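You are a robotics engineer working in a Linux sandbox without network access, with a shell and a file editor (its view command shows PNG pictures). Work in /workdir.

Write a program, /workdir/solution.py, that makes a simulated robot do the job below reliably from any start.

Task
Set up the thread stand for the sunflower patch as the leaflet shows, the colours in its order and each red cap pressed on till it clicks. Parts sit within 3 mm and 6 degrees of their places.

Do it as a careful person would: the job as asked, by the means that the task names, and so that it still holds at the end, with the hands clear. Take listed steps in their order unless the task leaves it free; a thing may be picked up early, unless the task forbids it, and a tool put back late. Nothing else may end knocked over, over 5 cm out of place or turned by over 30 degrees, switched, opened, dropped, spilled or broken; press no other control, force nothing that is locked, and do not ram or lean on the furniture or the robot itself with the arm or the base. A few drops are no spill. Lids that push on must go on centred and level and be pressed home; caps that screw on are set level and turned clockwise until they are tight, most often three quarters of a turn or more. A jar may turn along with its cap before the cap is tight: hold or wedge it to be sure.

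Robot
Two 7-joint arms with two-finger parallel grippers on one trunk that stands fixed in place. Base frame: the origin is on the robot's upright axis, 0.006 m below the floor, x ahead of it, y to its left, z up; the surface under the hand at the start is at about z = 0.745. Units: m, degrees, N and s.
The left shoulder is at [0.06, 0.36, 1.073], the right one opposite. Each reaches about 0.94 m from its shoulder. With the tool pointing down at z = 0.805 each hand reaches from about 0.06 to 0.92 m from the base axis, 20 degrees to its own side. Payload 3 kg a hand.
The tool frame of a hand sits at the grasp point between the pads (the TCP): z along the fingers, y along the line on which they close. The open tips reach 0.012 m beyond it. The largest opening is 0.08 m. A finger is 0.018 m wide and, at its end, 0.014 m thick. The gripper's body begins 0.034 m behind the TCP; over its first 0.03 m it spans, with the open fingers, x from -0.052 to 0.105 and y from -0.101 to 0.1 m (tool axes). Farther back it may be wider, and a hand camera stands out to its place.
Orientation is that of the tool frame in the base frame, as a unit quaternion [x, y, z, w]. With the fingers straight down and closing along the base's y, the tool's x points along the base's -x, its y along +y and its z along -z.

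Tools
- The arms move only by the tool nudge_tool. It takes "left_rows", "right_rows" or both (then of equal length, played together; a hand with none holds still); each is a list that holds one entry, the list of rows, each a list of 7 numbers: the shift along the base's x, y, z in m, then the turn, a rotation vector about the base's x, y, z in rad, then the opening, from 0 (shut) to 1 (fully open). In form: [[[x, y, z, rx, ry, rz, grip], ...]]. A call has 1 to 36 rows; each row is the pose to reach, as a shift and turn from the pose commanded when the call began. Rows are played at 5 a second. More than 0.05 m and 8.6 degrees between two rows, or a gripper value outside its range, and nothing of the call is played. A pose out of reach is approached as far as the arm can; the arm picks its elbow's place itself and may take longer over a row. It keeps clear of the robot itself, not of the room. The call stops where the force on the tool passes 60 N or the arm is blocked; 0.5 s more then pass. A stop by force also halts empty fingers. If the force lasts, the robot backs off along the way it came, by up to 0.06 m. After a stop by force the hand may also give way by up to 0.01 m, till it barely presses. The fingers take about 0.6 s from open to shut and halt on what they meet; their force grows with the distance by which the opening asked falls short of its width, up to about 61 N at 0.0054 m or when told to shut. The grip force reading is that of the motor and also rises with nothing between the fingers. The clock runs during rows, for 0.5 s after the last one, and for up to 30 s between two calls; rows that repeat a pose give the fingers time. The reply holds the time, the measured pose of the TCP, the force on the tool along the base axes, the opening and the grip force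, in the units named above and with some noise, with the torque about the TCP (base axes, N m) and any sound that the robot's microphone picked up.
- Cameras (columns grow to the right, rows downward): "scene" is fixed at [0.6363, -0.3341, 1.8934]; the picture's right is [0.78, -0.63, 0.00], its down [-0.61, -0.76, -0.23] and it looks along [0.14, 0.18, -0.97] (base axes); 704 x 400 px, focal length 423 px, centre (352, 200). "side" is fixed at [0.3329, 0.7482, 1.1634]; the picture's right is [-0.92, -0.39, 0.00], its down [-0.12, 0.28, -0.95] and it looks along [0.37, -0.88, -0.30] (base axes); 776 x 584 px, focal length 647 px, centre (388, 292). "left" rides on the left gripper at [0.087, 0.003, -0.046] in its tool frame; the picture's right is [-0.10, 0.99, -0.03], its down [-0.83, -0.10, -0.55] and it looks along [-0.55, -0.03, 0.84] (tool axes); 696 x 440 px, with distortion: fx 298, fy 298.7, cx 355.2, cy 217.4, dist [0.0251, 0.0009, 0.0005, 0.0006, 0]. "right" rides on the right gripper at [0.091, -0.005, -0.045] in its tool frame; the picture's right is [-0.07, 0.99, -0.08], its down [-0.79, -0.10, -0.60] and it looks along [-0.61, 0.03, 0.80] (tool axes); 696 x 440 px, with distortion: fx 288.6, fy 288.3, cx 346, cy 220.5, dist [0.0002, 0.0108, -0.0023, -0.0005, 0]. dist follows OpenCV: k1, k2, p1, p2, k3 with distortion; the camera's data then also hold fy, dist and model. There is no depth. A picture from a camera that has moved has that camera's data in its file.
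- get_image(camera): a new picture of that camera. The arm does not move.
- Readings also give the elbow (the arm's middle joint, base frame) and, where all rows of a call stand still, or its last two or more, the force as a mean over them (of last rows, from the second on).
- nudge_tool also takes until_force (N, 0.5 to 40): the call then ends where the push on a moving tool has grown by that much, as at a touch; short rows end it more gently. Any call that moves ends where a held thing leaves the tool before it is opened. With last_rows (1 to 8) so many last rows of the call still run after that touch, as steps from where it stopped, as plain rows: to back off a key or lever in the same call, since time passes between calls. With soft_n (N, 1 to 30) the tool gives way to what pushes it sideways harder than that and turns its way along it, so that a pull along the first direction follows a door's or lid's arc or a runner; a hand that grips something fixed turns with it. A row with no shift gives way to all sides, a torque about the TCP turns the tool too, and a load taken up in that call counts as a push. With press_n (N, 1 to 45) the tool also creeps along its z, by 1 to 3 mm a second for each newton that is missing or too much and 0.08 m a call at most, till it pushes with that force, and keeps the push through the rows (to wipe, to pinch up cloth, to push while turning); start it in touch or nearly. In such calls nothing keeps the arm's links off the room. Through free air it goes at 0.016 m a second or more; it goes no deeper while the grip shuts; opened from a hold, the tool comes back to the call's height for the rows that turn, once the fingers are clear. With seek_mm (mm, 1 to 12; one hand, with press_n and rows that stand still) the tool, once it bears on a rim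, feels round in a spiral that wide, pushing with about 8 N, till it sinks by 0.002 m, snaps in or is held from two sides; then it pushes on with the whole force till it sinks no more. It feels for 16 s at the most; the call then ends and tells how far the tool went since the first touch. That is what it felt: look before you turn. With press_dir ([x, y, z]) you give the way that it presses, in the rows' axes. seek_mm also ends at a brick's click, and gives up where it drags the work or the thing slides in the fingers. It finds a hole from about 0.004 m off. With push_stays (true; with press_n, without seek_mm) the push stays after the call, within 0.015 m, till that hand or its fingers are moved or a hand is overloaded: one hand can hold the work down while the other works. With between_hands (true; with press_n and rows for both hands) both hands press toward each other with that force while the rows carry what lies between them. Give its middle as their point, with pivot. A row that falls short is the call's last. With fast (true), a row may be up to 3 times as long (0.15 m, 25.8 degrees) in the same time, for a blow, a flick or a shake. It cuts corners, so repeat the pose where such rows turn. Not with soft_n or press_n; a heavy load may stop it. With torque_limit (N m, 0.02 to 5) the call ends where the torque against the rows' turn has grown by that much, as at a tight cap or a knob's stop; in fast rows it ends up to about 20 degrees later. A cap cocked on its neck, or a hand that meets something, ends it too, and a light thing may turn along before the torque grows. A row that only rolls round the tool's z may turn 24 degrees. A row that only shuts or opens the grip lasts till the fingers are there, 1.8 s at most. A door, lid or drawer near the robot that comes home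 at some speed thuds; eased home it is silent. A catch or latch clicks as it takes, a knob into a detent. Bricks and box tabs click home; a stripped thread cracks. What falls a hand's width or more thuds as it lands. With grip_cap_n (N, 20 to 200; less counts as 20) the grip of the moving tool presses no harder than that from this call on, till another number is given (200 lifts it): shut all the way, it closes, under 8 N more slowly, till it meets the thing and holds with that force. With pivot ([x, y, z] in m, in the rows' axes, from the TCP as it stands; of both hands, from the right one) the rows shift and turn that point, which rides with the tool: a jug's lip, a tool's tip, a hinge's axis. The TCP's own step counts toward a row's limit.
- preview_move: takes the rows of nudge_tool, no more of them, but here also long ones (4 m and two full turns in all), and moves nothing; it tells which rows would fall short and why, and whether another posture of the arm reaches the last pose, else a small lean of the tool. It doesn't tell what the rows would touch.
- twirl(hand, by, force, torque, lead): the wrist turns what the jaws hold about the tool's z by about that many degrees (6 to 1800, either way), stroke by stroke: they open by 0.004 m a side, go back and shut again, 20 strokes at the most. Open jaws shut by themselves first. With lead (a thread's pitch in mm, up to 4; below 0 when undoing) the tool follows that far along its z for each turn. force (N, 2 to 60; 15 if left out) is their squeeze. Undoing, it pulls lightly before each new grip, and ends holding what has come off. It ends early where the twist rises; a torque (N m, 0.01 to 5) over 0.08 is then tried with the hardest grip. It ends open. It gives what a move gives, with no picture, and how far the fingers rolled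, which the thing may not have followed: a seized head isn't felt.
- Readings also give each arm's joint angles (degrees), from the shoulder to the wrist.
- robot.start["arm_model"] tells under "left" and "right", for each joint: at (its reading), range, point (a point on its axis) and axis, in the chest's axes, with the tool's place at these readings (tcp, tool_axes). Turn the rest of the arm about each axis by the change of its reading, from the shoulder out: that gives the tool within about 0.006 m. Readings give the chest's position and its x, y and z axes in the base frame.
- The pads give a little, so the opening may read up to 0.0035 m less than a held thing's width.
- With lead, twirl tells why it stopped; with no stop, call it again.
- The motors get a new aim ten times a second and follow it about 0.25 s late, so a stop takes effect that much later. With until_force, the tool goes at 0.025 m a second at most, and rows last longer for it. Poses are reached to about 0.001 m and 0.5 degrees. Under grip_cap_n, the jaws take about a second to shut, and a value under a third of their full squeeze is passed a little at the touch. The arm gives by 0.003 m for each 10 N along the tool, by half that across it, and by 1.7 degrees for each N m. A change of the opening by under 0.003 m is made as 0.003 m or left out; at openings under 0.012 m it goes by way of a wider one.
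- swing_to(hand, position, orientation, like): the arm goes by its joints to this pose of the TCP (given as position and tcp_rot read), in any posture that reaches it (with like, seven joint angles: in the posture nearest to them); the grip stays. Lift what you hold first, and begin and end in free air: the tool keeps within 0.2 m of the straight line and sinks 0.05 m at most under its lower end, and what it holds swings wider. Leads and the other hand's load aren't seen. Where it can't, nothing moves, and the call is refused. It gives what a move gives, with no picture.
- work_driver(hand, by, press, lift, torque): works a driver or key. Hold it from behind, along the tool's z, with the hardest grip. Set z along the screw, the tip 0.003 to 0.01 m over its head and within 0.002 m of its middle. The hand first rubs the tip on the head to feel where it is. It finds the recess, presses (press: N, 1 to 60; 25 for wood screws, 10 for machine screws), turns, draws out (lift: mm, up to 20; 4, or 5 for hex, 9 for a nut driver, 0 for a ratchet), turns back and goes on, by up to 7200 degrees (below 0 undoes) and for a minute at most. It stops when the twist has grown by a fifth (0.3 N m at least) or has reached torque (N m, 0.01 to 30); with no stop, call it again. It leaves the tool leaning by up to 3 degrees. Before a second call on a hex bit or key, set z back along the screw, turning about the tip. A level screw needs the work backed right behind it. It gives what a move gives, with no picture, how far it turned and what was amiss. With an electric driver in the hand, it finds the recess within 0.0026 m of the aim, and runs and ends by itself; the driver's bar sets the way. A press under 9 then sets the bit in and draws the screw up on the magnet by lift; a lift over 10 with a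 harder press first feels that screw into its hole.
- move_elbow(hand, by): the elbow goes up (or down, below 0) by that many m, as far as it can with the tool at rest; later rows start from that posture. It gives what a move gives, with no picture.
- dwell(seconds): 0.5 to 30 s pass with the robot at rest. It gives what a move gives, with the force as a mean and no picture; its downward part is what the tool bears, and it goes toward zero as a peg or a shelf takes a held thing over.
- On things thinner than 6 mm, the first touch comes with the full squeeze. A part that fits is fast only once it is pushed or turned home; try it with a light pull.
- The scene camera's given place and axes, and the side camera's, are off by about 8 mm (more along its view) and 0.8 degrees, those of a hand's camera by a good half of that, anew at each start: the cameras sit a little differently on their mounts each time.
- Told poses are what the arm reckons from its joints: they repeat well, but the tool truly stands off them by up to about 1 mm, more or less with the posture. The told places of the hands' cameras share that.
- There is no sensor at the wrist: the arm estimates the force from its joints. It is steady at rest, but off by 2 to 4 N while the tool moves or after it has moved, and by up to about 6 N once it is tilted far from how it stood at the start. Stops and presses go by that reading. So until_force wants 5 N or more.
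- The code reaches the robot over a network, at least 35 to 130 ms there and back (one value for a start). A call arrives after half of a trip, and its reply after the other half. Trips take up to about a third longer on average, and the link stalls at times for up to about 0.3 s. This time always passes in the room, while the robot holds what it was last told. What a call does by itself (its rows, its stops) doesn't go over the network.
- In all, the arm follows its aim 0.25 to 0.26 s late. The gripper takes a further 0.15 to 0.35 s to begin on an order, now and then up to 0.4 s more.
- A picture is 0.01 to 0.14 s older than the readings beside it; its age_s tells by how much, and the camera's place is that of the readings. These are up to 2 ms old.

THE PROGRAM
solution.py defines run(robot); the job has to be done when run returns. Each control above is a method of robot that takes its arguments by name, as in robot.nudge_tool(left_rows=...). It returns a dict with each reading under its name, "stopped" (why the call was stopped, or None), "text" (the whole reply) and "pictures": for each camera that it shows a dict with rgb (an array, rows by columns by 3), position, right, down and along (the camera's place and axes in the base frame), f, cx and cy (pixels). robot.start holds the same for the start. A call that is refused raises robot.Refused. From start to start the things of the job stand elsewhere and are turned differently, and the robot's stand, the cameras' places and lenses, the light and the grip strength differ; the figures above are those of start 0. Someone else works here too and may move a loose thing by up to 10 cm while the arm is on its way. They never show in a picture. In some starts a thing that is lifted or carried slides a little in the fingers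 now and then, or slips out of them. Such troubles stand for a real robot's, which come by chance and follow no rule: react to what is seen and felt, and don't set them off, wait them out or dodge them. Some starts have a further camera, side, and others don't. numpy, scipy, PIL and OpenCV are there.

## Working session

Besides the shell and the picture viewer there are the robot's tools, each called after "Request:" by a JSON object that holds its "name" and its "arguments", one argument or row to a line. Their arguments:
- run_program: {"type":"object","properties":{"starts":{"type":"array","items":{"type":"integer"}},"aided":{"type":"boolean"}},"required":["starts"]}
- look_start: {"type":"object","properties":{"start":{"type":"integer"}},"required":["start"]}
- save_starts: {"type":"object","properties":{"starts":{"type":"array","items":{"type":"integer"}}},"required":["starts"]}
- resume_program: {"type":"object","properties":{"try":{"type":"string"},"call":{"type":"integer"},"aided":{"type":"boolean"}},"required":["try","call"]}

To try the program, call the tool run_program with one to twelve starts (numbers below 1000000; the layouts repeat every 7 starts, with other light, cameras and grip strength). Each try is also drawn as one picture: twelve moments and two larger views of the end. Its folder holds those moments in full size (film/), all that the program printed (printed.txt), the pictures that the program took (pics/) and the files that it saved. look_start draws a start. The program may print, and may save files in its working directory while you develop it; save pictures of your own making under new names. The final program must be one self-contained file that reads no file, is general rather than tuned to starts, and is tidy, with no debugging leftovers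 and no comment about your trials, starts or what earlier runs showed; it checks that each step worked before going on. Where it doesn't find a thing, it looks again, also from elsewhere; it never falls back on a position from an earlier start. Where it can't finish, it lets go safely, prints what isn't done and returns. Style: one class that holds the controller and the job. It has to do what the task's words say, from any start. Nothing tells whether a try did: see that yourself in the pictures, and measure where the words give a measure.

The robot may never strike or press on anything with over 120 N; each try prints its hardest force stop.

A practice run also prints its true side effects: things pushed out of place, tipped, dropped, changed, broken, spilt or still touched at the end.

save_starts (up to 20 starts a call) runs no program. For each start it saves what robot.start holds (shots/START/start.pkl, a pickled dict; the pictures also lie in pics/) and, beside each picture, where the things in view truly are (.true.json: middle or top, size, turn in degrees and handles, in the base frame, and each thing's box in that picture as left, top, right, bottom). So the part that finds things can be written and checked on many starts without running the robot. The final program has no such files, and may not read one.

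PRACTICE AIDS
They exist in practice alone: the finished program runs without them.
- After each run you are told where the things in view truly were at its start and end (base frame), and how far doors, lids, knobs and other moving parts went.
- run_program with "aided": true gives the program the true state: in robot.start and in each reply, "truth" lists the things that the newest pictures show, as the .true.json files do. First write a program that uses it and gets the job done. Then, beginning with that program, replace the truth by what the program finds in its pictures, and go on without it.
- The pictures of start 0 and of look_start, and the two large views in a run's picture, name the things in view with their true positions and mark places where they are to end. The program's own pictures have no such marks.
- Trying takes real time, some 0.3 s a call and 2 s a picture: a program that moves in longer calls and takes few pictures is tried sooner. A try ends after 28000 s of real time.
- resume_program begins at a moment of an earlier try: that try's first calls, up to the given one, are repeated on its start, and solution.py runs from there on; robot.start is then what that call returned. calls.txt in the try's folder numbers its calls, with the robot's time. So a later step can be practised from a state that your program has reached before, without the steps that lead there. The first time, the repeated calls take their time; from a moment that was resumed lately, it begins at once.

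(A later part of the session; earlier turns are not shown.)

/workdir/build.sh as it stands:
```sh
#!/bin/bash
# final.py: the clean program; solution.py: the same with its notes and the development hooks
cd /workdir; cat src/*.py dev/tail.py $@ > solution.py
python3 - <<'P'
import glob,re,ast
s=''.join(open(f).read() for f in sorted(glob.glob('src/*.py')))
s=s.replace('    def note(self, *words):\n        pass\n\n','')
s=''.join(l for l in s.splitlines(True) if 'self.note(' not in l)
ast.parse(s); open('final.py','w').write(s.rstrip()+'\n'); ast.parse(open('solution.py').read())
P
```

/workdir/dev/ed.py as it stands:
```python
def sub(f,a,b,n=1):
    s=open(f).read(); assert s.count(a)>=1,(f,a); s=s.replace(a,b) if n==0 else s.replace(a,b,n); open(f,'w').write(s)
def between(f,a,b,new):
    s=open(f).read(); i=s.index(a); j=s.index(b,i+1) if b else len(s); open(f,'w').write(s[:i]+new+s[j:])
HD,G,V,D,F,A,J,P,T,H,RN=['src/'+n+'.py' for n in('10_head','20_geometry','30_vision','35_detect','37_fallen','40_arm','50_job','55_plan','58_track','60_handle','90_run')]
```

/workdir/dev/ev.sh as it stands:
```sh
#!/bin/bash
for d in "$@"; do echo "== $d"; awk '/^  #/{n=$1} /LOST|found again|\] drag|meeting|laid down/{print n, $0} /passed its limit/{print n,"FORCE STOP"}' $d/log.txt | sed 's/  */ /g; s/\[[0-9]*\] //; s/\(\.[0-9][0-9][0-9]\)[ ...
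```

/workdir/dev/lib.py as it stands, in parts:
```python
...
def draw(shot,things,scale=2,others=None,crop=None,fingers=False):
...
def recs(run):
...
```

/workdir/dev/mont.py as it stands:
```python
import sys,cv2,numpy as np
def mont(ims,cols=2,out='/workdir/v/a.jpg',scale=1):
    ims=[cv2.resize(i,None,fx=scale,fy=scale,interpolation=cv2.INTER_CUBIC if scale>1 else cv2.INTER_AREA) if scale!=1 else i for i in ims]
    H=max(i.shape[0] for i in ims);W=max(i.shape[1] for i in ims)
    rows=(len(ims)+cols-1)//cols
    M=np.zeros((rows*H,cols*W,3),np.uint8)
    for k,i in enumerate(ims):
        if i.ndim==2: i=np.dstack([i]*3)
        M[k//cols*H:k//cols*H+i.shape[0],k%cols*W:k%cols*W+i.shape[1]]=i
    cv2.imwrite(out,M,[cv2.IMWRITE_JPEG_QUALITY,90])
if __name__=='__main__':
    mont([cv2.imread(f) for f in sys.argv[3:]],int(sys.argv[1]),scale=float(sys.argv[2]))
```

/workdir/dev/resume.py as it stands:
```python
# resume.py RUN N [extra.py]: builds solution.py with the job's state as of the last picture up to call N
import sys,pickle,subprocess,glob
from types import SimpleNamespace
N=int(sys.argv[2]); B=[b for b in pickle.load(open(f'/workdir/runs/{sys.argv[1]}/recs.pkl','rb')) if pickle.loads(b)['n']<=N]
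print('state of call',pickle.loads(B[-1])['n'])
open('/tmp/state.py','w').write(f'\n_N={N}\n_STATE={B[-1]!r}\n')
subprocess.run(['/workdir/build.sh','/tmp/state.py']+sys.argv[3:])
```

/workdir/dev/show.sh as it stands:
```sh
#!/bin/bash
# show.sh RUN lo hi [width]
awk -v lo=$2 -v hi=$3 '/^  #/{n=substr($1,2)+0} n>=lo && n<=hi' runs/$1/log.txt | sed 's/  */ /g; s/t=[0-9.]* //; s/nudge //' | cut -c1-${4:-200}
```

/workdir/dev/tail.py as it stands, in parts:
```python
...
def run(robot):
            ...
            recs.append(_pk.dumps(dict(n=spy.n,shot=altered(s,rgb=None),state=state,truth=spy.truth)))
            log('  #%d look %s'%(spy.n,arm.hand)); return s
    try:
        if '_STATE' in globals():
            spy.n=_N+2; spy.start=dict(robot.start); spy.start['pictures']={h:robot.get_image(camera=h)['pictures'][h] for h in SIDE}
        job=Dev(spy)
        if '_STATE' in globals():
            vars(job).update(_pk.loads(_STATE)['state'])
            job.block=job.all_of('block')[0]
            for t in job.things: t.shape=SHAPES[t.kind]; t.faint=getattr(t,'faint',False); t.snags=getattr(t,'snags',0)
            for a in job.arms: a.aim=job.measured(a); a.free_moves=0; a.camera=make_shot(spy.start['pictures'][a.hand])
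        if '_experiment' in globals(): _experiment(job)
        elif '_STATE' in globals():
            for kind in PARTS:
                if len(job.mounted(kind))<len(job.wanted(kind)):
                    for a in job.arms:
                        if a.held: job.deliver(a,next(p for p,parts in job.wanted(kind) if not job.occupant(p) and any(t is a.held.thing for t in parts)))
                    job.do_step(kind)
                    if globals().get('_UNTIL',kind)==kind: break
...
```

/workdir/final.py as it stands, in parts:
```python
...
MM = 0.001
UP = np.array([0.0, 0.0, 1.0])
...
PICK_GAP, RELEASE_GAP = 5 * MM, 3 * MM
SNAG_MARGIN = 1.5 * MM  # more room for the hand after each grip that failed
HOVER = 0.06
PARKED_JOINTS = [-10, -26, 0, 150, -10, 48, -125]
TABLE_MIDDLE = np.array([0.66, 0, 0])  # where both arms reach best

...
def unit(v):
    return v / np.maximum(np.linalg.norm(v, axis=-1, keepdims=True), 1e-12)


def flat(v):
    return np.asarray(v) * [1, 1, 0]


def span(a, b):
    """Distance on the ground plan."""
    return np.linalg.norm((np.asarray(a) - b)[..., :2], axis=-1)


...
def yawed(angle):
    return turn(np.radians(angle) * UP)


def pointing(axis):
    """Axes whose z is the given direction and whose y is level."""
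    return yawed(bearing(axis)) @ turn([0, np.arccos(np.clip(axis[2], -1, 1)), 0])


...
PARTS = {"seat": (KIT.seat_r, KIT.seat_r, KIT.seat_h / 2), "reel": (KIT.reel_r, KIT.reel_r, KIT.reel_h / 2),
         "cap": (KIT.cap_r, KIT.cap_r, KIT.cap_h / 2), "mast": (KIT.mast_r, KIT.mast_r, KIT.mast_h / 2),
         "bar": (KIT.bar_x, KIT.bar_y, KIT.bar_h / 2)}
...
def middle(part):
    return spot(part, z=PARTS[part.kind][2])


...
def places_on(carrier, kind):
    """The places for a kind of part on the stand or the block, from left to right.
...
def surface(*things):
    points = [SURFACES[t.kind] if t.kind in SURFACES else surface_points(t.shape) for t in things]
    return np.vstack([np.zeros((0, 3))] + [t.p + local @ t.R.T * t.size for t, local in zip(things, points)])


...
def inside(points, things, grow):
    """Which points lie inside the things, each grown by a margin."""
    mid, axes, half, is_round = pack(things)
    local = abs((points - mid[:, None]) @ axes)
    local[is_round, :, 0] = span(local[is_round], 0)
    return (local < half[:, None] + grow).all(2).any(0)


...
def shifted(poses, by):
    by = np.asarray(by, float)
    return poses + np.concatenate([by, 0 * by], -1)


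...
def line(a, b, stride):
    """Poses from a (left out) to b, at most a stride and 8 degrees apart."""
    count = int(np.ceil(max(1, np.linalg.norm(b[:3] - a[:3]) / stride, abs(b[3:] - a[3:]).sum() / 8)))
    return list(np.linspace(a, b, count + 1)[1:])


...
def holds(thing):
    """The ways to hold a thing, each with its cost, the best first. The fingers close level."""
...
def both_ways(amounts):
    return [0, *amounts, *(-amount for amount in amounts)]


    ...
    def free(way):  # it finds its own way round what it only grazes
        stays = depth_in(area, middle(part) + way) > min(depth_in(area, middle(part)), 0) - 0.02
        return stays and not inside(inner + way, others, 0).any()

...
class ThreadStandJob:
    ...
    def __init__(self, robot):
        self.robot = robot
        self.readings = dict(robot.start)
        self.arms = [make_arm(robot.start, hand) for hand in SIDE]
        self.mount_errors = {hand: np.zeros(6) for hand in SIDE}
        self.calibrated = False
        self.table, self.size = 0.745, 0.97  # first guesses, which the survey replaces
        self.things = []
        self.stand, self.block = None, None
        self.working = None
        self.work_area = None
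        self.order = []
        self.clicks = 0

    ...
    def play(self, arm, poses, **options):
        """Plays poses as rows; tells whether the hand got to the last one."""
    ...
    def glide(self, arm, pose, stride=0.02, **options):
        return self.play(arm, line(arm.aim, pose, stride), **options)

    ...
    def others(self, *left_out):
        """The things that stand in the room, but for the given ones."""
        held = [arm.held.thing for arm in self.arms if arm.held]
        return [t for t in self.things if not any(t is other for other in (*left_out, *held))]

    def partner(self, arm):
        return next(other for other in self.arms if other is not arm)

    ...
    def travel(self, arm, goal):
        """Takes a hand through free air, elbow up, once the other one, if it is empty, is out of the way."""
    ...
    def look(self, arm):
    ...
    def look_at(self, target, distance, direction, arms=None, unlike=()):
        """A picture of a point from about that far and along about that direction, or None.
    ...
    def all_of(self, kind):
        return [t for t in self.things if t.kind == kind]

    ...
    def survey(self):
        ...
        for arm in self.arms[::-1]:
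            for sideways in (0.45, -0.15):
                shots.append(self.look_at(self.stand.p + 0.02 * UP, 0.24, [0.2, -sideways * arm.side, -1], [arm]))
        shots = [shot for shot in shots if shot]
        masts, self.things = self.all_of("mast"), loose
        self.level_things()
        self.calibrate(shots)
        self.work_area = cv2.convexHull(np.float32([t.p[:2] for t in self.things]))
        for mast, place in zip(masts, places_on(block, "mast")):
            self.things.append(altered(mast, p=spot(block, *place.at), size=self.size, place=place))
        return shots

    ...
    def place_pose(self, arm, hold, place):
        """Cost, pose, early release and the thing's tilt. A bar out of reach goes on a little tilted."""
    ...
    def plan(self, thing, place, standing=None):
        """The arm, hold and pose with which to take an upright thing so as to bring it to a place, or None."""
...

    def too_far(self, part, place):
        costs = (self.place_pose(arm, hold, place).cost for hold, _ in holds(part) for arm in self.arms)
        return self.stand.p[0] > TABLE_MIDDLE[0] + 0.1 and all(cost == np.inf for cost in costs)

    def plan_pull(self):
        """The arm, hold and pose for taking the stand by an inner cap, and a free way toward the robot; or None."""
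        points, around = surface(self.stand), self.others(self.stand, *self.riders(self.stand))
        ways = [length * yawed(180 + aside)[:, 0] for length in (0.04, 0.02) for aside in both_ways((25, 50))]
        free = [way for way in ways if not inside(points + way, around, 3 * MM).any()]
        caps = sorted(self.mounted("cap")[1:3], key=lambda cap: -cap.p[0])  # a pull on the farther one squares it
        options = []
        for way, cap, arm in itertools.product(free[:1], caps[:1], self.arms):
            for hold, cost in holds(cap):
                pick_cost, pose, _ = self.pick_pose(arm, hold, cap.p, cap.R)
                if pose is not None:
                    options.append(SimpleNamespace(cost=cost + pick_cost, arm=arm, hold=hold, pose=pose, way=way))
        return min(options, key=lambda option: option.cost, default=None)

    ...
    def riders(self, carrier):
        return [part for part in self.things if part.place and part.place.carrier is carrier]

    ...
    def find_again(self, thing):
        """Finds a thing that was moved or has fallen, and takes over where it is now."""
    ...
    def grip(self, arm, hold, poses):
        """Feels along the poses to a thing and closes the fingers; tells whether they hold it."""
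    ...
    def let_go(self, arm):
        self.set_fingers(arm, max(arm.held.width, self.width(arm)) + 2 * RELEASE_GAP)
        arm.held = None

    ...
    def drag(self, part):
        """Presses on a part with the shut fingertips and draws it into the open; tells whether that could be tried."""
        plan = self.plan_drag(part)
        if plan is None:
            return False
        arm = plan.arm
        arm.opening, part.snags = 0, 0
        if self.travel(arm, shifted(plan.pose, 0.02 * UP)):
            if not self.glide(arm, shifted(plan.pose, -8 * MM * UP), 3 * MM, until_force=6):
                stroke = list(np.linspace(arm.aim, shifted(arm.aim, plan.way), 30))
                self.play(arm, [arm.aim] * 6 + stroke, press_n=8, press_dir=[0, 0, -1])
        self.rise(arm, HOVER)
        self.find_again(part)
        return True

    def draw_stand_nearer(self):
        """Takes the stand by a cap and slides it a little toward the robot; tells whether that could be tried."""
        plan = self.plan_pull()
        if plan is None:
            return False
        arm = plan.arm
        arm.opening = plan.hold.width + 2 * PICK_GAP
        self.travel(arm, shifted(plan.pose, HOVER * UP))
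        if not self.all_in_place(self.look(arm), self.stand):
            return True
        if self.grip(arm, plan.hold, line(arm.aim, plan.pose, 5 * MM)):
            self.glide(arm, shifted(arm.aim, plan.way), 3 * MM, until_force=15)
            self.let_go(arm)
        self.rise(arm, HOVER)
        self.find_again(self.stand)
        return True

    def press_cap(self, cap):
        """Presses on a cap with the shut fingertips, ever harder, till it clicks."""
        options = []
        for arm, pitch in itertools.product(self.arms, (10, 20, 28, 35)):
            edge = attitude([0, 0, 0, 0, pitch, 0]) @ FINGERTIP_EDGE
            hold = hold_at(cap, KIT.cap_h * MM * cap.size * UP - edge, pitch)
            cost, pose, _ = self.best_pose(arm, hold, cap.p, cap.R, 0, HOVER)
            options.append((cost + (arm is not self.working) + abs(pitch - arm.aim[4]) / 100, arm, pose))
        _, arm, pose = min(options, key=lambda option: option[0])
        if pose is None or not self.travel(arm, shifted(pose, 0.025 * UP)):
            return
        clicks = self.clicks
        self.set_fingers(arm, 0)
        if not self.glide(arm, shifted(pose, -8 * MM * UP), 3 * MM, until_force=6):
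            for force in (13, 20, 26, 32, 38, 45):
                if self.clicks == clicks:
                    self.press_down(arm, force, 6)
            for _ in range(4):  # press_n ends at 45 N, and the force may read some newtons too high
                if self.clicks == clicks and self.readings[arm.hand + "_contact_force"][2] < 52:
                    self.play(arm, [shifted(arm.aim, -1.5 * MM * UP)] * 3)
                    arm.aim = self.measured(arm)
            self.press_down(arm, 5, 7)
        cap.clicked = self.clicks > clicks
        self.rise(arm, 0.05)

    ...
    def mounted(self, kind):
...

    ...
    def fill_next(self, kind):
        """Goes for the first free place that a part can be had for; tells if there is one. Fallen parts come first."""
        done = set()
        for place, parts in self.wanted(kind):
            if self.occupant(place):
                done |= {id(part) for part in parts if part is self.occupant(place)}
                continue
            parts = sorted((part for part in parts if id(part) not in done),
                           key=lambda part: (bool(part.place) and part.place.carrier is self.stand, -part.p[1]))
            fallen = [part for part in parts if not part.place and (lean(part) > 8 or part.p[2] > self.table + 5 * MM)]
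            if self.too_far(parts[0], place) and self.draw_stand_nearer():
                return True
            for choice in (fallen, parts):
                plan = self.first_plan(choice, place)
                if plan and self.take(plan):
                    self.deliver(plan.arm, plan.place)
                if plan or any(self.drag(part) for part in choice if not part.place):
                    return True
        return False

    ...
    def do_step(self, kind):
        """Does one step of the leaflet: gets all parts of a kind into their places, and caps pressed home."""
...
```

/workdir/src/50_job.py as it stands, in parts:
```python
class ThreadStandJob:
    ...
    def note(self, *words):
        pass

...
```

```bash
cd /workdir && python3 - <<'E'
import sys; sys.path.insert(0,'dev')
from ed import *
sub(H,'''        if self.travel(arm, shifted(plan.pose, 0.02 * UP)):
            if not self.glide(arm, shifted(plan.pose, -8 * MM * UP), 3 * MM, until_force=6):
                stroke''','''        give = 8 * MM + surface(part)[:, 2].min() - self.table  # an end that overhangs tips down to the table
        if self.travel(arm, shifted(plan.pose, 0.02 * UP)):
            if not self.glide(arm, shifted(plan.pose, -give * UP), 3 * MM, until_force=6):
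                stroke''')
E
cat > /tmp/e69.py <<'E'

def _experiment(job):
    m=[t for t in job.all_of('mast') if not t.place][0]
    m.p=np.array([0.781,0.0343,0.7699]); m.R=pointing(unit(np.array([0.0319,-0.0734,0])))
    job.do_step('mast'); job.do_step('bar')
E
python3 dev/resume.py 032_start69 340 /tmp/e69.py; awk 'length>120' final.py
```

```text
state of call 340
```

Request:
{"name": "resume_program", "arguments": {
  "try": "032_start69",
  "call": 340
}}

```text
start 69: the program ran to its end; ended at 1172 s after 84 calls; force stops 0; side effects: none; picture: runs/037_start69/film.png
truly, at the start (base frame, m): thread stand base middle [0.757, -0.036, 0.797], turned -105.0 degrees; reel seat middle [0.578, -0.272, 0.754], turned -94.0 degrees; yellow embroidery reel middle [0.937, 0.215, 0.778], turned -133.0 degrees; reel seat middle [0.569, -0.397, 0.754], turned -87.0 degrees; blue embroidery reel middle [0.849, 0.136, 0.778], turned -90.0 degrees; reel seat middle [0.688, -0.28, 0.754], turned -98.0 degrees; brown embroidery reel middle [0.617, 0.24, 0.778], turned -93.0 degrees; reel seat middle [0.636, -0.403, 0.754], turned -86.0 degrees; green embroidery reel middle [0.76, 0.216, 0.778], turned -117.0 degrees; guide mast middle [0.857, -0.256, 0.831], turned -146.0 degrees; guide mast middle [0.862, -0.313, 0.831], turned -177.0 degrees; thread guide bar middle [0.588, -0.081, 0.755], turned -99.0 degrees; reel cap middle [0.682, -0.21, 0.755], turned -121.0 degrees; reel cap middle [0.736, -0.215, 0.755], turned -143.0 degrees; reel cap middle [0.751, -0.36, 0.755], turned -130.0 degrees; reel cap middle [0.861, -0.38, 0.755], turned -93.0 degrees
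truly, at the end (base frame, m): thread stand base middle [0.757, -0.036, 0.797], turned -105.0 degrees; reel seat middle [0.759, 0.052, 0.771], turned -72.0 degrees; yellow embroidery reel middle [0.759, 0.053, 0.806], turned -167.0 degrees; reel seat middle [0.729, -0.058, 0.771], turned -68.0 degrees; blue embroidery reel middle [0.744, -0.002, 0.806], turned -66.0 degrees; reel seat middle [0.744, -0.003, 0.771], turned -57.0 degrees; brown embroidery reel middle [0.728, -0.058, 0.806], turned -70.0 degrees; reel seat middle [0.713, -0.113, 0.771], turned -44.0 degrees; green embroidery reel middle [0.713, -0.113, 0.806], turned -106.0 degrees; guide mast middle [0.974, -0.014, 0.754], turned -165.0 degrees; guide mast middle [0.813, 0.04, 0.84], turned -152.0 degrees; thread guide bar middle [0.588, -0.081, 0.755], turned -99.0 degrees; reel cap middle [0.759, 0.053, 0.842], turned -144.0 degrees; reel cap middle [0.744, -0.002, 0.842], turned -90.0 degrees; reel cap middle [0.729, -0.058, 0.842], turned -121.0 degrees; reel cap middle [0.714, -0.113, 0.842], turned -70.0 degrees
~~~~~^^^^^
  File "solution.py", line 2392, in _experiment
    job.do_step('mast'); job.do_step('bar')
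    ~~~~~~~~~~~^^^^^^^^
  File "solution.py", line 2285, in do_step
    raise RuntimeError(f"a {kind} could not be brought into its place")
RuntimeError: a mast could not be brought into its place
```

```bash
cd /workdir; dev/ev.sh runs/037_start69; n=$(awk '/^  #/{n=substr($1,2)} /\] drag/{print n+0; exit}' runs/037_start69/log.txt); dev/show.sh 037_start69 340 348 220
```

```text
== runs/037_start69
 drag mast right [ 0.839 -0.088 0.790 0. 22. 0. ] [ 0.031 -0.073 0. ]|#424 found mast [ 0.995 -0.085 0.754 ] 90.000|

 #343 r n=13 d=[ 27.2 -127.8 -127.1] -> [0.8395, -0.0883, 0.8104] F[-0.6, 1.2, -1.1] w0.0/26.9 q[21, 62, -2, 66, -11, 31, -150] 
 #344 r n=15 d=[ 0.1 -0.2 -43.8] {'until_force': 6} -> [0.8396, -0.0885, 0.7658] F[-1.8, 0.4, 1.2] w0.0/27.2 q[20, 68, -1, 61, -11, 30, -150] 
 #345 r n=6 d=[ 0. 0. 60.] -> [0.839, -0.0888, 0.8268] F[0.9, -0.7, -0.3] w0.0/27.4 q[21, 60, -2, 66, -9, 32, -151] 
 #346 r n=10 d=[-164.3 103.8 126.7] -> [0.6753, 0.0152, 0.953] F[-0.1, -0.1, 0.9] w0.0/27.1 q[36, 28, -7, 110, -23, 7, -147] 
 #347 look right
 #348 r n=27 d=[ 77.5 -66.5 8.3] -> [0.7522, -0.0514, 0.9617] F[-1.3, 0.6, 0.1] w0.0/27.5 q[36, 39, -18, 82, 27, 50, -52] 
```

```bash
cd /workdir && python3 - <<'E'
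import sys; sys.path.insert(0,'dev')
from ed import *
sub(H,'''        give = 8 * MM + surface(part)[:, 2].min() - self.table  # an end that overhangs tips down to the table
''','')
sub(H,'shifted(plan.pose, -give * UP)','shifted(plan.pose, -8 * MM * UP)')
between(P,'    def too_far(self, part, place):','        caps = sorted(self.mounted("cap")[1:3]','''    def out_of_reach(self, part, place):
        return all(self.place_pose(arm, hold, place).pose is None for hold, _ in holds(part) for arm in self.arms)

    def on_stand(self, thing):
        return inside(flat(surface(thing).mean(0)) + self.table * UP, [self.stand], 5 * MM)[0]

    def plan_pull(self):
        """The arm, hold and pose for taking the stand by an inner cap, and a way toward the robot; or None."""
        def allowed(way):
            stays = span(self.stand.p + way, self.stand_home) < max(0.045, span(self.stand.p, self.stand_home))
            return stays and not inside(surface(self.stand) + way, around, 3 * MM).any()

        around = [thing for thing in self.others() if not self.on_stand(thing)]
        ways = [length * yawed(180 + aside)[:, 0] for length in (0.04, 0.02) for aside in both_ways((25, 50))]
''')
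sub(P,'itertools.product(free[:1], caps[:1], self.arms)','itertools.product(list(filter(allowed, ways))[:1], caps[:1], self.arms)')
sub(P,'inside(flat(surface(thing).mean(0)) + self.table * UP, [self.stand], 5 * MM)[0]','inside(flat(middle(part)) + self.table * UP, [self.stand], 5 * MM)[0]')
sub(P,'''    def on_stand(self, thing):
        return ''','''    def on_stand(self, part):
        return part.kind in PARTS and ''')
sub(P,'for thing in self.others() if not self.on_stand(thing)','for thing in self.others(self.stand) if not self.on_stand(thing)')
sub(J,'''        self.work_area = None
''','''        self.work_area, self.stand_home = None, None
''')
sub(J,'''        for mast, place in zip(masts, places_on(block, "mast")):''','''        self.stand_home = flat(self.stand.p)
        for mast, place in zip(masts, places_on(block, "mast")):''')
sub(RN,'self.too_far(parts[0], place)','self.out_of_reach(parts[0], place)')
sub(RN,'''any(self.drag(part) for part in choice if not part.place)''','''any(self.draw_nearer(part) for part in choice if not part.place)''')
sub(H,'''    def press_cap(self, cap):''','''    def draw_nearer(self, part):
        return self.on_stand(part) and self.draw_stand_nearer() or self.drag(part)

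    def press_cap(self, cap):''')
sub('dev/tail.py',"            job.block=job.all_of('block')[0]\n","            job.block=job.all_of('block')[0]\n            if job.stand_home is None: job.stand_home=flat(job.stand.p)\n")
E
python3 dev/resume.py 032_start69 340 /tmp/e69.py; awk 'length>120' final.py; sed -n '/def out_of_reach/,/def plan_meeting/p' final.py
```

```text
state of call 340
    def out_of_reach(self, part, place):
        return all(self.place_pose(arm, hold, place).pose is None for hold, _ in holds(part) for arm in self.arms)

    def on_stand(self, part):
        return part.kind in PARTS and inside(flat(middle(part)) + self.table * UP, [self.stand], 5 * MM)[0]

    def plan_pull(self):
        """The arm, hold and pose for taking the stand by an inner cap, and a way toward the robot; or None."""
        def allowed(way):
            stays = span(self.stand.p + way, self.stand_home) < max(0.045, span(self.stand.p, self.stand_home))
            return stays and not inside(surface(self.stand) + way, around, 3 * MM).any()

        around = [thing for thing in self.others(self.stand) if not self.on_stand(thing)]
        ways = [length * yawed(180 + aside)[:, 0] for length in (0.04, 0.02) for aside in both_ways((25, 50))]
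        caps = sorted(self.mounted("cap")[1:3], key=lambda cap: -cap.p[0])  # a pull on the farther one squares it
        options = []
        for way, cap, arm in itertools.product(list(filter(allowed, ways))[:1], caps[:1], self.arms):
            for hold, cost in holds(cap):
                pick_cost, pose, _ = self.pick_pose(arm, hold, cap.p, cap.R)
                if pose is not None:
                    options.append(SimpleNamespace(cost=cost + pick_cost, arm=arm, hold=hold, pose=pose, way=way))
        return min(options, key=lambda option: option.cost, default=None)

    def plan_meeting(self, giver, place):
```

Request:
{"name": "resume_program", "arguments": {
  "try": "032_start69",
  "call": 340
}}

```text
start 69: the program ran to its end; ended at 1002 s after 43 calls; force stops 0; side effects: none; picture: runs/038_start69/film.png
truly, at the start (base frame, m): thread stand base middle [0.757, -0.036, 0.797], turned -105.0 degrees; reel seat middle [0.578, -0.272, 0.754], turned -94.0 degrees; yellow embroidery reel middle [0.937, 0.215, 0.778], turned -133.0 degrees; reel seat middle [0.569, -0.397, 0.754], turned -87.0 degrees; blue embroidery reel middle [0.849, 0.136, 0.778], turned -90.0 degrees; reel seat middle [0.688, -0.28, 0.754], turned -98.0 degrees; brown embroidery reel middle [0.617, 0.24, 0.778], turned -93.0 degrees; reel seat middle [0.636, -0.403, 0.754], turned -86.0 degrees; green embroidery reel middle [0.76, 0.216, 0.778], turned -117.0 degrees; guide mast middle [0.857, -0.256, 0.831], turned -146.0 degrees; guide mast middle [0.862, -0.313, 0.831], turned -177.0 degrees; thread guide bar middle [0.588, -0.081, 0.755], turned -99.0 degrees; reel cap middle [0.682, -0.21, 0.755], turned -121.0 degrees; reel cap middle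 [0.736, -0.215, 0.755], turned -143.0 degrees; reel cap middle [0.751, -0.36, 0.755], turned -130.0 degrees; reel cap middle [0.861, -0.38, 0.755], turned -93.0 degrees
truly, at the end (base frame, m): thread stand base middle [0.746, -0.037, 0.797], turned -104.0 degrees; reel seat middle [0.746, 0.051, 0.771], turned -70.0 degrees; yellow embroidery reel middle [0.746, 0.051, 0.806], turned -164.0 degrees; reel seat middle [0.719, -0.06, 0.771], turned -65.0 degrees; blue embroidery reel middle [0.733, -0.005, 0.806], turned -61.0 degrees; reel seat middle [0.732, -0.005, 0.771], turned -60.0 degrees; brown embroidery reel middle [0.72, -0.06, 0.806], turned -67.0 degrees; reel seat middle [0.706, -0.116, 0.771], turned -41.0 degrees; green embroidery reel middle [0.706, -0.116, 0.806], turned -105.0 degrees; guide mast middle [0.916, -0.082, 0.754], turned 165.0 degrees; guide mast middle [0.8, 0.039, 0.84], turned -145.0 degrees; thread guide bar middle [0.588, -0.081, 0.755], turned -99.0 degrees; reel cap middle [0.746, 0.051, 0.842], turned -142.0 degrees; reel cap middle [0.733, -0.005, 0.842], turned -91.0 degrees; reel cap middle [0.719, -0.06, 0.842], turned -119.0 degrees; reel cap middle [0.705, -0.116, 0.842], turned -68.0 degrees
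~~~~~^^^^^
  File "solution.py", line 2401, in _experiment
    job.do_step('mast'); job.do_step('bar')
    ~~~~~~~~~~~^^^^^^^^
  File "solution.py", line 2293, in do_step
    raise RuntimeError(f"a {kind} could not be brought into its place")
RuntimeError: a mast could not be brought into its place
```

```bash
cd /workdir; dev/ev.sh runs/038_start69; dev/show.sh 038_start69 340 352 250
```

```text
== runs/038_start69
 drag stand left [ 0.743 -0.002 0.852 -15.460 28. 0. ] [-0.04 0. 0. ]|#358 found stand [ 0.745 -0.037 0.749] 0.000|#358 drag mast right [ 0.841 -0.087 0.790 0. 22. 0. ] [ 0.026 -0.064 0. ]|#383 found mast [ 0.893 -0.153 0.761] 93.265|

 #343 r n=19 d=[-362.4 -519.3 111.2] -> [0.4497, -0.4796, 1.0483] F[1.0, 1.3, 0.6] w0.0175/0.0 q[13, -29, -27, 150, -26, 53, -115] 
 #344 l n=17 d=[ 293.5 -482.5 -136.8] -> [0.7433, -0.0025, 0.9119] F[-1.1, 0.9, -0.6] w0.036/0.0 q[11, 42, 18, 91, -41, 24, -138] 
 #345 look left
[1] measure stand [0.6451 0.0046 1.068 ] 0.8089 0.9689
[1] measure mast [3.8703 2.1399 0.0194] 0.4911 1.0000
 #346 l n=12 d=[ 0. -0.1 -59.8] {'until_force': 9} -> [0.7434, -0.0024, 0.8527] F[0.4, 0.4, -0.2] w0.036/0.0 q[13, 48, 15, 89, -44, 20, -135] 
 #347 l n=2 d=[0. 0. 0.] {'grip_cap_n': 40} -> [0.7432, -0.0028, 0.8527] F[-0.7, -0.9, -0.3] w0.0254/38.6 q[13, 48, 15, 89, -44, 20, -135] 
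[1] gripped cap 25.4000 26.0193 [-0.1111 -0.2276 0.6444]
 #348 l n=14 d=[-40. 0. 0.] {'until_force': 15} -> [0.7073, 0.0003, 0.8557] F[5.1, 3.6, 1.9] w0.0254/39.1 q[16, 42, 12, 98, -47, 16, -128] 
 #349 l n=2 d=[0. 0. 0.] -> [0.7083, 0.0002, 0.8556] F[-0.1, -0.1, -1.4] w0.0323/0.1 q[15, 42, 12, 97, -47, 17, -129] 
 #350 l n=5 d=[ 0. 0. 60.] -> [0.7038, -0.0027, 0.9117] F[-1.6, 1.5, -2.4] w0.0323/0.1 q[12, 36, 18, 100, -43, 21, -133] 
 #351 l n=6 d=[-53.3 -21.3 45.2] -> [0.6502, -0.0238, 0.958] F[-1.3, 0.0, -1.6] w0.0323/0.2 q[27, 25, 6, 107, -54, 26, -101] 
 #352 look left
```

```bash
cd /workdir && cat > /tmp/e69b.py <<'E'

def _experiment(job):
    m=[t for t in job.all_of('mast') if not t.place][0]
    m.p=np.array([0.781,0.0343,0.7699]); m.R=pointing(unit(np.array([0.0319,-0.0734,0])))
    plan=job.plan_pull(); arm=plan.arm
    arm.opening = plan.hold.width + 2 * PICK_GAP
    job.travel(arm, shifted(plan.pose, HOVER * UP))
    job.grip(arm, plan.hold, line(arm.aim, plan.pose, 5 * MM))
    o=job.partner(arm)
    s=job.look_at(job.stand.p,0.3,[0,1,-0.4],[o])
    for i in range(4):
        job.glide(arm, shifted(arm.aim, plan.way/4), 3 * MM, until_force=15)
        job.note('torque',job.readings[arm.hand+'_wrist_torque'])
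        job.look(o)
    job.let_go(arm); job.look(o)
E
python3 dev/resume.py 032_start69 340 /tmp/e69b.py
```

```text
state of call 340
```

Request:
{"name": "resume_program", "arguments": {
  "try": "032_start69",
  "call": 340
}}

```text
start 69: the program ran to its end; ended at 907 s after 18 calls; force stops 0; side effects: the hand isn't clear of stand cap; picture: runs/039_start69/film.png
truly, at the start (base frame, m): thread stand base middle [0.757, -0.036, 0.797], turned -105.0 degrees; reel seat middle [0.578, -0.272, 0.754], turned -94.0 degrees; yellow embroidery reel middle [0.937, 0.215, 0.778], turned -133.0 degrees; reel seat middle [0.569, -0.397, 0.754], turned -87.0 degrees; blue embroidery reel middle [0.849, 0.136, 0.778], turned -90.0 degrees; reel seat middle [0.688, -0.28, 0.754], turned -98.0 degrees; brown embroidery reel middle [0.617, 0.24, 0.778], turned -93.0 degrees; reel seat middle [0.636, -0.403, 0.754], turned -86.0 degrees; green embroidery reel middle [0.76, 0.216, 0.778], turned -117.0 degrees; guide mast middle [0.857, -0.256, 0.831], turned -146.0 degrees; guide mast middle [0.862, -0.313, 0.831], turned -177.0 degrees; thread guide bar middle [0.588, -0.081, 0.755], turned -99.0 degrees; reel cap middle [0.682, -0.21, 0.755], turned -121.0 degrees; reel cap middle [0.736, -0.215, 0.755], turned -143.0 degrees; reel cap middle [0.751, -0.36, 0.755], turned -130.0 degrees; reel cap middle [0.861, -0.38, 0.755], turned -93.0 degrees
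truly, at the end (base frame, m): thread stand base middle [0.746, -0.038, 0.797], turned -105.0 degrees; reel seat middle [0.748, 0.05, 0.771], turned -71.0 degrees; yellow embroidery reel middle [0.748, 0.05, 0.806], turned -165.0 degrees; reel seat middle [0.719, -0.06, 0.771], turned -62.0 degrees; blue embroidery reel middle [0.734, -0.005, 0.806], turned -64.0 degrees; reel seat middle [0.733, -0.005, 0.771], turned -56.0 degrees; brown embroidery reel middle [0.719, -0.06, 0.806], turned -69.0 degrees; reel seat middle [0.704, -0.116, 0.771], turned -44.0 degrees; green embroidery reel middle [0.704, -0.115, 0.806], turned -106.0 degrees; guide mast middle [0.779, -0.043, 0.772], turned 168.0 degrees; guide mast middle [0.802, 0.038, 0.84], turned -148.0 degrees; thread guide bar middle [0.588, -0.081, 0.755], turned -99.0 degrees; reel cap middle [0.748, 0.05, 0.842], turned -143.0 degrees; reel cap middle [0.733, -0.005, 0.842], turned -91.0 degrees; reel cap middle [0.719, -0.06, 0.842], turned -120.0 degrees; reel cap middle [0.704, -0.116, 0.842], turned -69.0 degrees
```

```bash
cd /workdir && dev/show.sh 039_start69 345 360 150 | grep -v look; python3 - <<'E'
import sys; sys.path.insert(0,'dev')
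from lib import *
R=recs('039_start69')
mont([draw(r.shot,[],1.3,crop=(r.stand.p+0.05*UP,150)) for r in R],3)
E
```

```text
 #345 l n=13 d=[ -0.3 0. -60. ] {'until_force': 9} -> [0.743, -0.0022, 0.8526] F[-0.1, -0.2, -1.6] w0.036/0.2 q[13, 48, 15, 89, -44, 19, -135] 
 #346 l n=2 d=[0. 0. 0.] {'grip_cap_n': 40} -> [0.743, -0.0028, 0.8522] F[-1.2, -2.1, -1.1] w0.0254/38.8 q[13, 48, 15, 89, -44, 20, -135] 
[0] gripped cap 25.4000 26.0193 [-0.3111 -0.2276 0.1444]
 #347 r n=15 d=[ 292.5 261. -159.8] -> [0.7425, -0.2186, 0.8885] F[-0.3, 1.9, 3.3] w0.0175/0.0 q[18, 38, -18, 96, 71, 59, -121] 
 #349 l n=4 d=[-10. 0. 0.] {'until_force': 15} -> [0.7361, -0.0009, 0.8536] F[7.1, 0.2, -0.5] w0.0254/38.9 q[14, 47, 14, 91, -45, 18, -133] 
[1] torque [0.15, -0.29, -0.12]
 #351 l n=4 d=[-10. 0. 0.] {'until_force': 15} -> [0.7279, 0.0011, 0.8546] F[8.0, 4.3, 2.2] w0.0254/39.3 q[14, 45, 13, 93, -46, 18, -132] 
[1] torque [0.17, -0.3, -0.01]
 #353 l n=4 d=[-10. 0. 0.] {'until_force': 15} -> [0.7187, 0.0034, 0.855] F[7.5, 8.4, 2.8] w0.0254/38.4 q[15, 44, 13, 96, -47, 17, -130] 
[1] torque [0.09, -0.49, -0.07]
 #355 l n=4 d=[-10. 0. 0.] {'until_force': 15} -> [0.7076, 0.0006, 0.8551] F[4.9, 4.1, 2.3] w0.0254/38.8 q[16, 42, 12, 98, -47, 17, -128] 
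[1] torque [0.27, -0.33, -0.09]
 #357 l n=2 d=[0. 0. 0.] -> [0.7085, 0.0001, 0.8553] F[-1.0, 0.7, -0.7] w0.0323/0.1 q[15, 42, 12, 97, -47, 17, -129] 
cpu 1.1257
pics 9 recs 6
```

View /workdir/v/a.jpg

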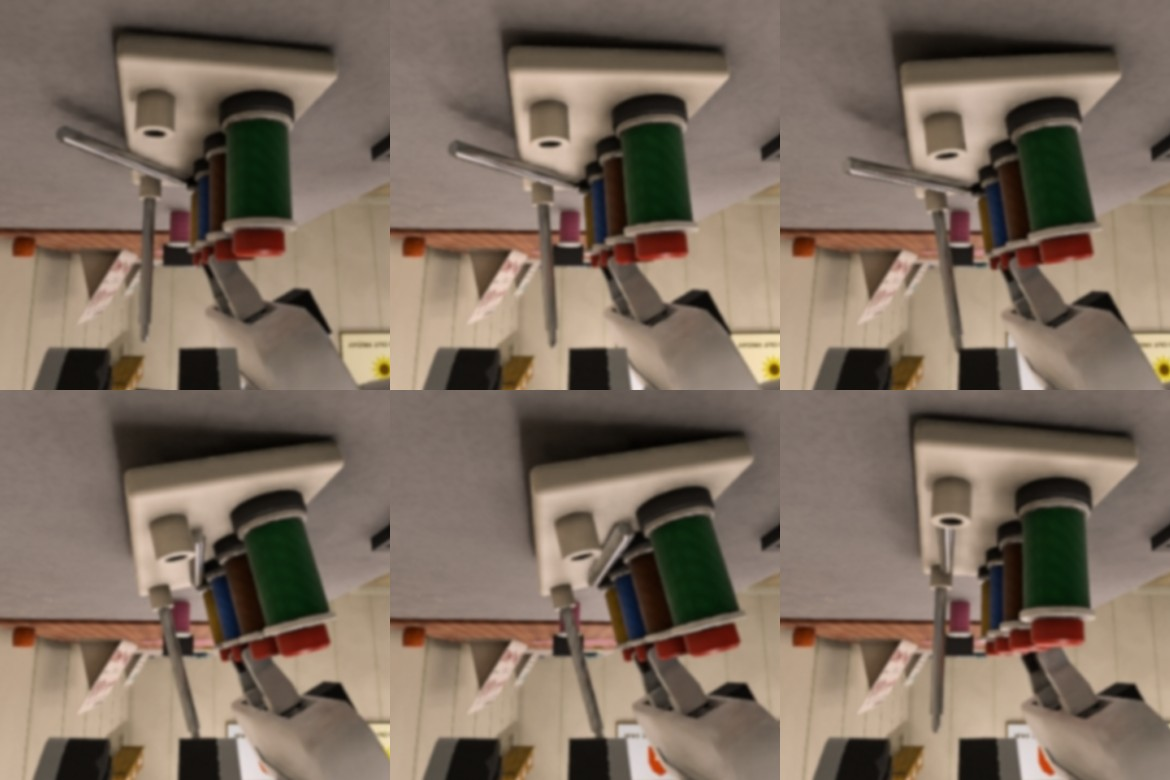

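```bash
cd /workdir && python3 - <<'E'
import sys; sys.path.insert(0,'dev')
from ed import *
sub(H,'''    def draw_nearer(self, part):
        return self.on_stand(part) and self.draw_stand_nearer() or self.drag(part)

''','')
sub(RN,'any(self.draw_nearer(part) for','any(self.drag(part) for')
between(P,'    def on_stand(self, part):','    def plan_pull(self):','')
sub(P,'around = [thing for thing in self.others(self.stand) if not self.on_stand(thing)]','around = self.others(self.stand, *self.riders(self.stand))')
sub(P,'inside(surface(self.stand) + way, around, 3 * MM)','inside(surface(self.stand) + way, around, SWAY + 3 * MM)')
sub(HD,'HOVER = 0.06\n','HOVER = 0.06\nSWAY = 0.015\n')
sub(H,'''        """Takes the stand by a cap and slides it a little toward the robot; tells whether that could be tried."""''','''        """Takes the stand by a cap and slides it a little toward the robot; tells whether that could be tried.

        It sways along its length as it goes: pulled straight, it would tip.
        """''')
sub(H,'''            self.glide(arm, shifted(arm.aim, plan.way), 3 * MM, until_force=15)
''','''            t = np.linspace(0, 1, 37)[1:, None]
            path = t * plan.way + SWAY * np.sin(6 * np.pi * t) * self.stand.R[:, 0]
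            self.play(arm, list(shifted(arm.aim, path)), until_force=20)
''')
s=open('/tmp/e69b.py').read()
a=s.index('    for i in range(4)'); b=s.index('    job.let_go')
s=s[:a]+'''    t = np.linspace(0, 1, 37)[1:, None]
    path = shifted(arm.aim, t * plan.way + SWAY * np.sin(6 * np.pi * t) * job.stand.R[:, 0])
    for i in range(4):
        job.play(arm, list(path[9*i:9*i+9]), until_force=20)
        job.look(o)
'''+s[b:]
s=s.replace("    plan=job.plan_pull()","    job.things.remove(m) if 0 else job.things.__setitem__(slice(None),[t for t in job.things if t is not m])\n    plan=job.plan_pull()")
open('/tmp/e69b.py','w').write(s)
E
python3 dev/resume.py 032_start69 340 /tmp/e69b.py; awk 'length>120' final.py
```

```text
state of call 340
```

Request:
{"name": "resume_program", "arguments": {
  "try": "032_start69",
  "call": 340
}}

```text
start 69: the program ran to its end; ended at 912 s after 18 calls; force stops 0; side effects: the hand isn't clear of stand cap; picture: runs/040_start69/film.png
truly, at the start (base frame, m): thread stand base middle [0.757, -0.036, 0.797], turned -105.0 degrees; reel seat middle [0.578, -0.272, 0.754], turned -94.0 degrees; yellow embroidery reel middle [0.937, 0.215, 0.778], turned -133.0 degrees; reel seat middle [0.569, -0.397, 0.754], turned -87.0 degrees; blue embroidery reel middle [0.849, 0.136, 0.778], turned -90.0 degrees; reel seat middle [0.688, -0.28, 0.754], turned -98.0 degrees; brown embroidery reel middle [0.617, 0.24, 0.778], turned -93.0 degrees; reel seat middle [0.636, -0.403, 0.754], turned -86.0 degrees; green embroidery reel middle [0.76, 0.216, 0.778], turned -117.0 degrees; guide mast middle [0.857, -0.256, 0.831], turned -146.0 degrees; guide mast middle [0.862, -0.313, 0.831], turned -177.0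 degrees; thread guide bar middle [0.588, -0.081, 0.755], turned -99.0 degrees; reel cap middle [0.682, -0.21, 0.755], turned -121.0 degrees; reel cap middle [0.736, -0.215, 0.755], turned -143.0 degrees; reel cap middle [0.751, -0.36, 0.755], turned -130.0 degrees; reel cap middle [0.861, -0.38, 0.755], turned -93.0 degrees
truly, at the end (base frame, m): thread stand base middle [0.721, -0.024, 0.797], turned -114.0 degrees; reel seat middle [0.736, 0.063, 0.771], turned -80.0 degrees; yellow embroidery reel middle [0.735, 0.064, 0.806], turned -175.0 degrees; reel seat middle [0.69, -0.041, 0.771], turned -76.0 degrees; blue embroidery reel middle [0.713, 0.011, 0.806], turned -74.0 degrees; reel seat middle [0.713, 0.01, 0.771], turned -65.0 degrees; brown embroidery reel middle [0.69, -0.041, 0.806], turned -78.0 degrees; reel seat middle [0.667, -0.094, 0.771], turned -52.0 degrees; green embroidery reel middle [0.668, -0.094, 0.806], turned -114.0 degrees; guide mast middle [0.774, -0.021, 0.771], turned -166.0 degrees; guide mast middle [0.787, 0.043, 0.84], turned -159.0 degrees; thread guide bar middle [0.588, -0.081, 0.755], turned -99.0 degrees; reel cap middle [0.736, 0.063, 0.842], turned -152.0 degrees; reel cap middle [0.713, 0.011, 0.842], turned -90.0 degrees; reel cap middle [0.69, -0.042, 0.842], turned -129.0 degrees; reel cap middle [0.667, -0.094, 0.842], turned -78.0 degrees
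```

```bash
cd /workdir && dev/show.sh 040_start69 346 360 150 | grep -v look; python3 - <<'E'
import sys; sys.path.insert(0,'dev')
from lib import *
R=recs('040_start69')
mont([draw(r.shot,[],1.0,crop=(r.stand.p+0.05*UP,150)) for r in R],3)
E
```

```text
 #346 l n=2 d=[0. 0. 0.] {'grip_cap_n': 40} -> [0.7432, -0.003, 0.8529] F[-0.6, -0.9, -0.9] w0.0254/38.8 q[14, 48, 14, 89, -44, 20, -134] 
[0] gripped cap 25.4000 26.0193 [-0.1111 -0.4276 0.8444]
 #347 r n=15 d=[ 292.4 260.9 -159.9] -> [0.7424, -0.2188, 0.8884] F[-2.0, 1.1, 2.6] w0.0175/0.1 q[18, 38, -18, 96, 70, 59, -121] 
 #349 l n=9 d=[-6. 14.5 0. ] {'until_force': 20} -> [0.7358, 0.0058, 0.8526] F[-1.1, -9.8, -1.4] w0.0254/39.1 q[13, 46, 14, 92, -45, 18, -134] 
 #351 l n=9 d=[-12.4 -8.7 -0.2] {'until_force': 20} -> [0.7298, 0.0031, 0.8524] F[-6.4, -5.0, -0.3] w0.0254/39.3 q[14, 45, 13, 93, -45, 18, -132] stop
 #353 l n=9 d=[-20.4 -20.4 0. ] {'until_force': 20} -> [0.7197, 0.0025, 0.8529] F[-9.2, -3.4, 0.2] w0.0254/39.2 q[14, 44, 13, 95, -46, 17, -131] stopp
 #355 l n=9 d=[-16.3 -5.4 -0.5] {'until_force': 20} -> [0.7124, 0.01, 0.8525] F[6.9, 12.5, 1.9] w0.0254/39.1 q[15, 43, 12, 97, -48, 16, -128] 
 #357 l n=2 d=[0. 0. 0.] -> [0.7123, 0.0101, 0.8525] F[0.3, 0.2, -0.9] w0.0323/0.0 q[15, 43, 12, 97, -48, 16, -128] 
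cpu 1.0337
pics 9 recs 6
```

View /workdir/v/a.jpg

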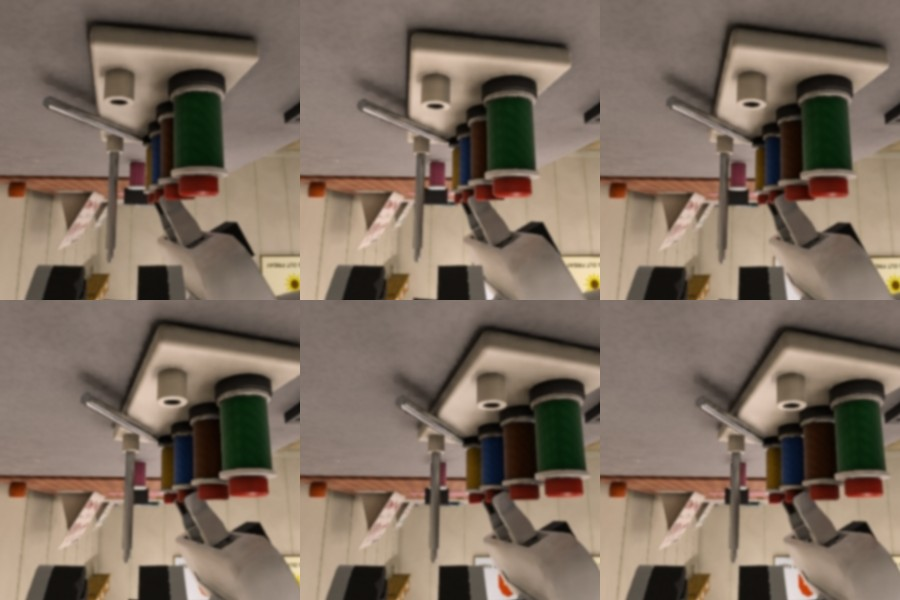

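```bash
cd /workdir && python3 - <<'E'
import sys; sys.path.insert(0,'dev')
from ed import *
sub(H,'list(shifted(arm.aim, path)), until_force=20','list(shifted(arm.aim, path)), until_force=30')
sub(P,'''    def plan_pull(self):''','''    def on_stand(self, part):
        return part.kind in PARTS and inside(flat(middle(part)) + self.table * UP, [self.stand], 5 * MM)[0]

    def plan_pull(self):''')
sub(P,'around = self.others(self.stand, *self.riders(self.stand))','around = [thing for thing in self.others(self.stand) if not self.on_stand(thing)]')
sub(RN,'any(self.drag(part) for','any(self.draw_nearer(part) for')
sub(H,'''    def press_cap(self, cap):''','''    def draw_nearer(self, part):
        """Gets at a part that no grip reaches, if it lies on the stand by way of that; tells whether it could try."""
        if self.on_stand(part) and self.draw_stand_nearer():
            self.find_again(part)
            return True
        return self.drag(part)

    def press_cap(self, cap):''')
E
python3 dev/resume.py 032_start69 340 /tmp/e69.py; awk 'length>120' final.py
```

```text
state of call 340
```

Request:
{"name": "resume_program", "arguments": {
  "try": "032_start69",
  "call": 340
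}}

```text
start 69: the program ran to its end; ended at 1182 s after 107 calls; force stops 0; side effects: none; picture: runs/041_start69/film.png
truly, at the start (base frame, m): thread stand base middle [0.757, -0.036, 0.797], turned -105.0 degrees; reel seat middle [0.578, -0.272, 0.754], turned -94.0 degrees; yellow embroidery reel middle [0.937, 0.215, 0.778], turned -133.0 degrees; reel seat middle [0.569, -0.397, 0.754], turned -87.0 degrees; blue embroidery reel middle [0.849, 0.136, 0.778], turned -90.0 degrees; reel seat middle [0.688, -0.28, 0.754], turned -98.0 degrees; brown embroidery reel middle [0.617, 0.24, 0.778], turned -93.0 degrees; reel seat middle [0.636, -0.403, 0.754], turned -86.0 degrees; green embroidery reel middle [0.76, 0.216, 0.778], turned -117.0 degrees; guide mast middle [0.857, -0.256, 0.831], turned -146.0 degrees; guide mast middle [0.862, -0.313, 0.831], turned -177.0 degrees; thread guide bar middle [0.588, -0.081, 0.755], turned -99.0 degrees; reel cap middle [0.682, -0.21, 0.755], turned -121.0 degrees; reel cap middle [0.736, -0.215, 0.755], turned -143.0 degrees; reel cap middle [0.751, -0.36, 0.755], turned -130.0 degrees; reel cap middle [0.861, -0.38, 0.755], turned -93.0 degrees
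truly, at the end (base frame, m): thread stand base middle [0.711, -0.031, 0.797], turned -114.0 degrees; reel seat middle [0.728, 0.056, 0.771], turned -81.0 degrees; yellow embroidery reel middle [0.727, 0.056, 0.806], turned -176.0 degrees; reel seat middle [0.681, -0.048, 0.771], turned -77.0 degrees; blue embroidery reel middle [0.705, 0.004, 0.806], turned -74.0 degrees; reel seat middle [0.704, 0.004, 0.771], turned -66.0 degrees; brown embroidery reel middle [0.681, -0.048, 0.806], turned -78.0 degrees; reel seat middle [0.657, -0.1, 0.771], turned -53.0 degrees; green embroidery reel middle [0.657, -0.1, 0.806], turned -114.0 degrees; guide mast middle [0.707, -0.125, 0.84], turned -161.0 degrees; guide mast middle [0.779, 0.035, 0.84], turned -160.0 degrees; thread guide bar middle [0.743, -0.045, 0.905], turned 65.0 degrees; reel cap middle [0.728, 0.056, 0.842], turned -153.0 degrees; reel cap middle [0.704, 0.004, 0.842], turned -89.0 degrees; reel cap middle [0.681, -0.048, 0.842], turned -130.0 degrees; reel cap middle [0.657, -0.1, 0.842], turned -79.0 degrees
```

```bash
cd /workdir && python3 - <<'E'
import sys; sys.path.insert(0,'dev')
from ed import *
sub(P,'for length in (0.04, 0.02) for aside','for length in (0.035, 0.02) for aside')
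sub(P,'max(0.045, span(self.stand.p','max(0.04, span(self.stand.p')
sub(P,'key=lambda cap: -cap.p[0])  # a pull on the farther one squares it','key=lambda cap: cap.p[0])  # by the nearer one, the farther end leads')
E
python3 dev/resume.py 032_start69 340 /tmp/e69.py; awk 'length>120' final.py; dev/ev.sh runs/041_*
```

```text
state of call 340
== runs/041_start69
 drag stand left [ 0.743 -0.002 0.852 -15.460 28. 0. ] [-0.04 0. 0. ]|#358 found stand [ 0.711 -0.030 0.749] 0.000|#379 found mast [0.745 0.037 0.769] 90.000|#387 laid down mast [ 0.666 -0.392 0.762 -255.429 29.711 0.424]|#401 found mast [ 0.668 -0.395 0.754 ] 90.000|#406 meeting 0.784|
```

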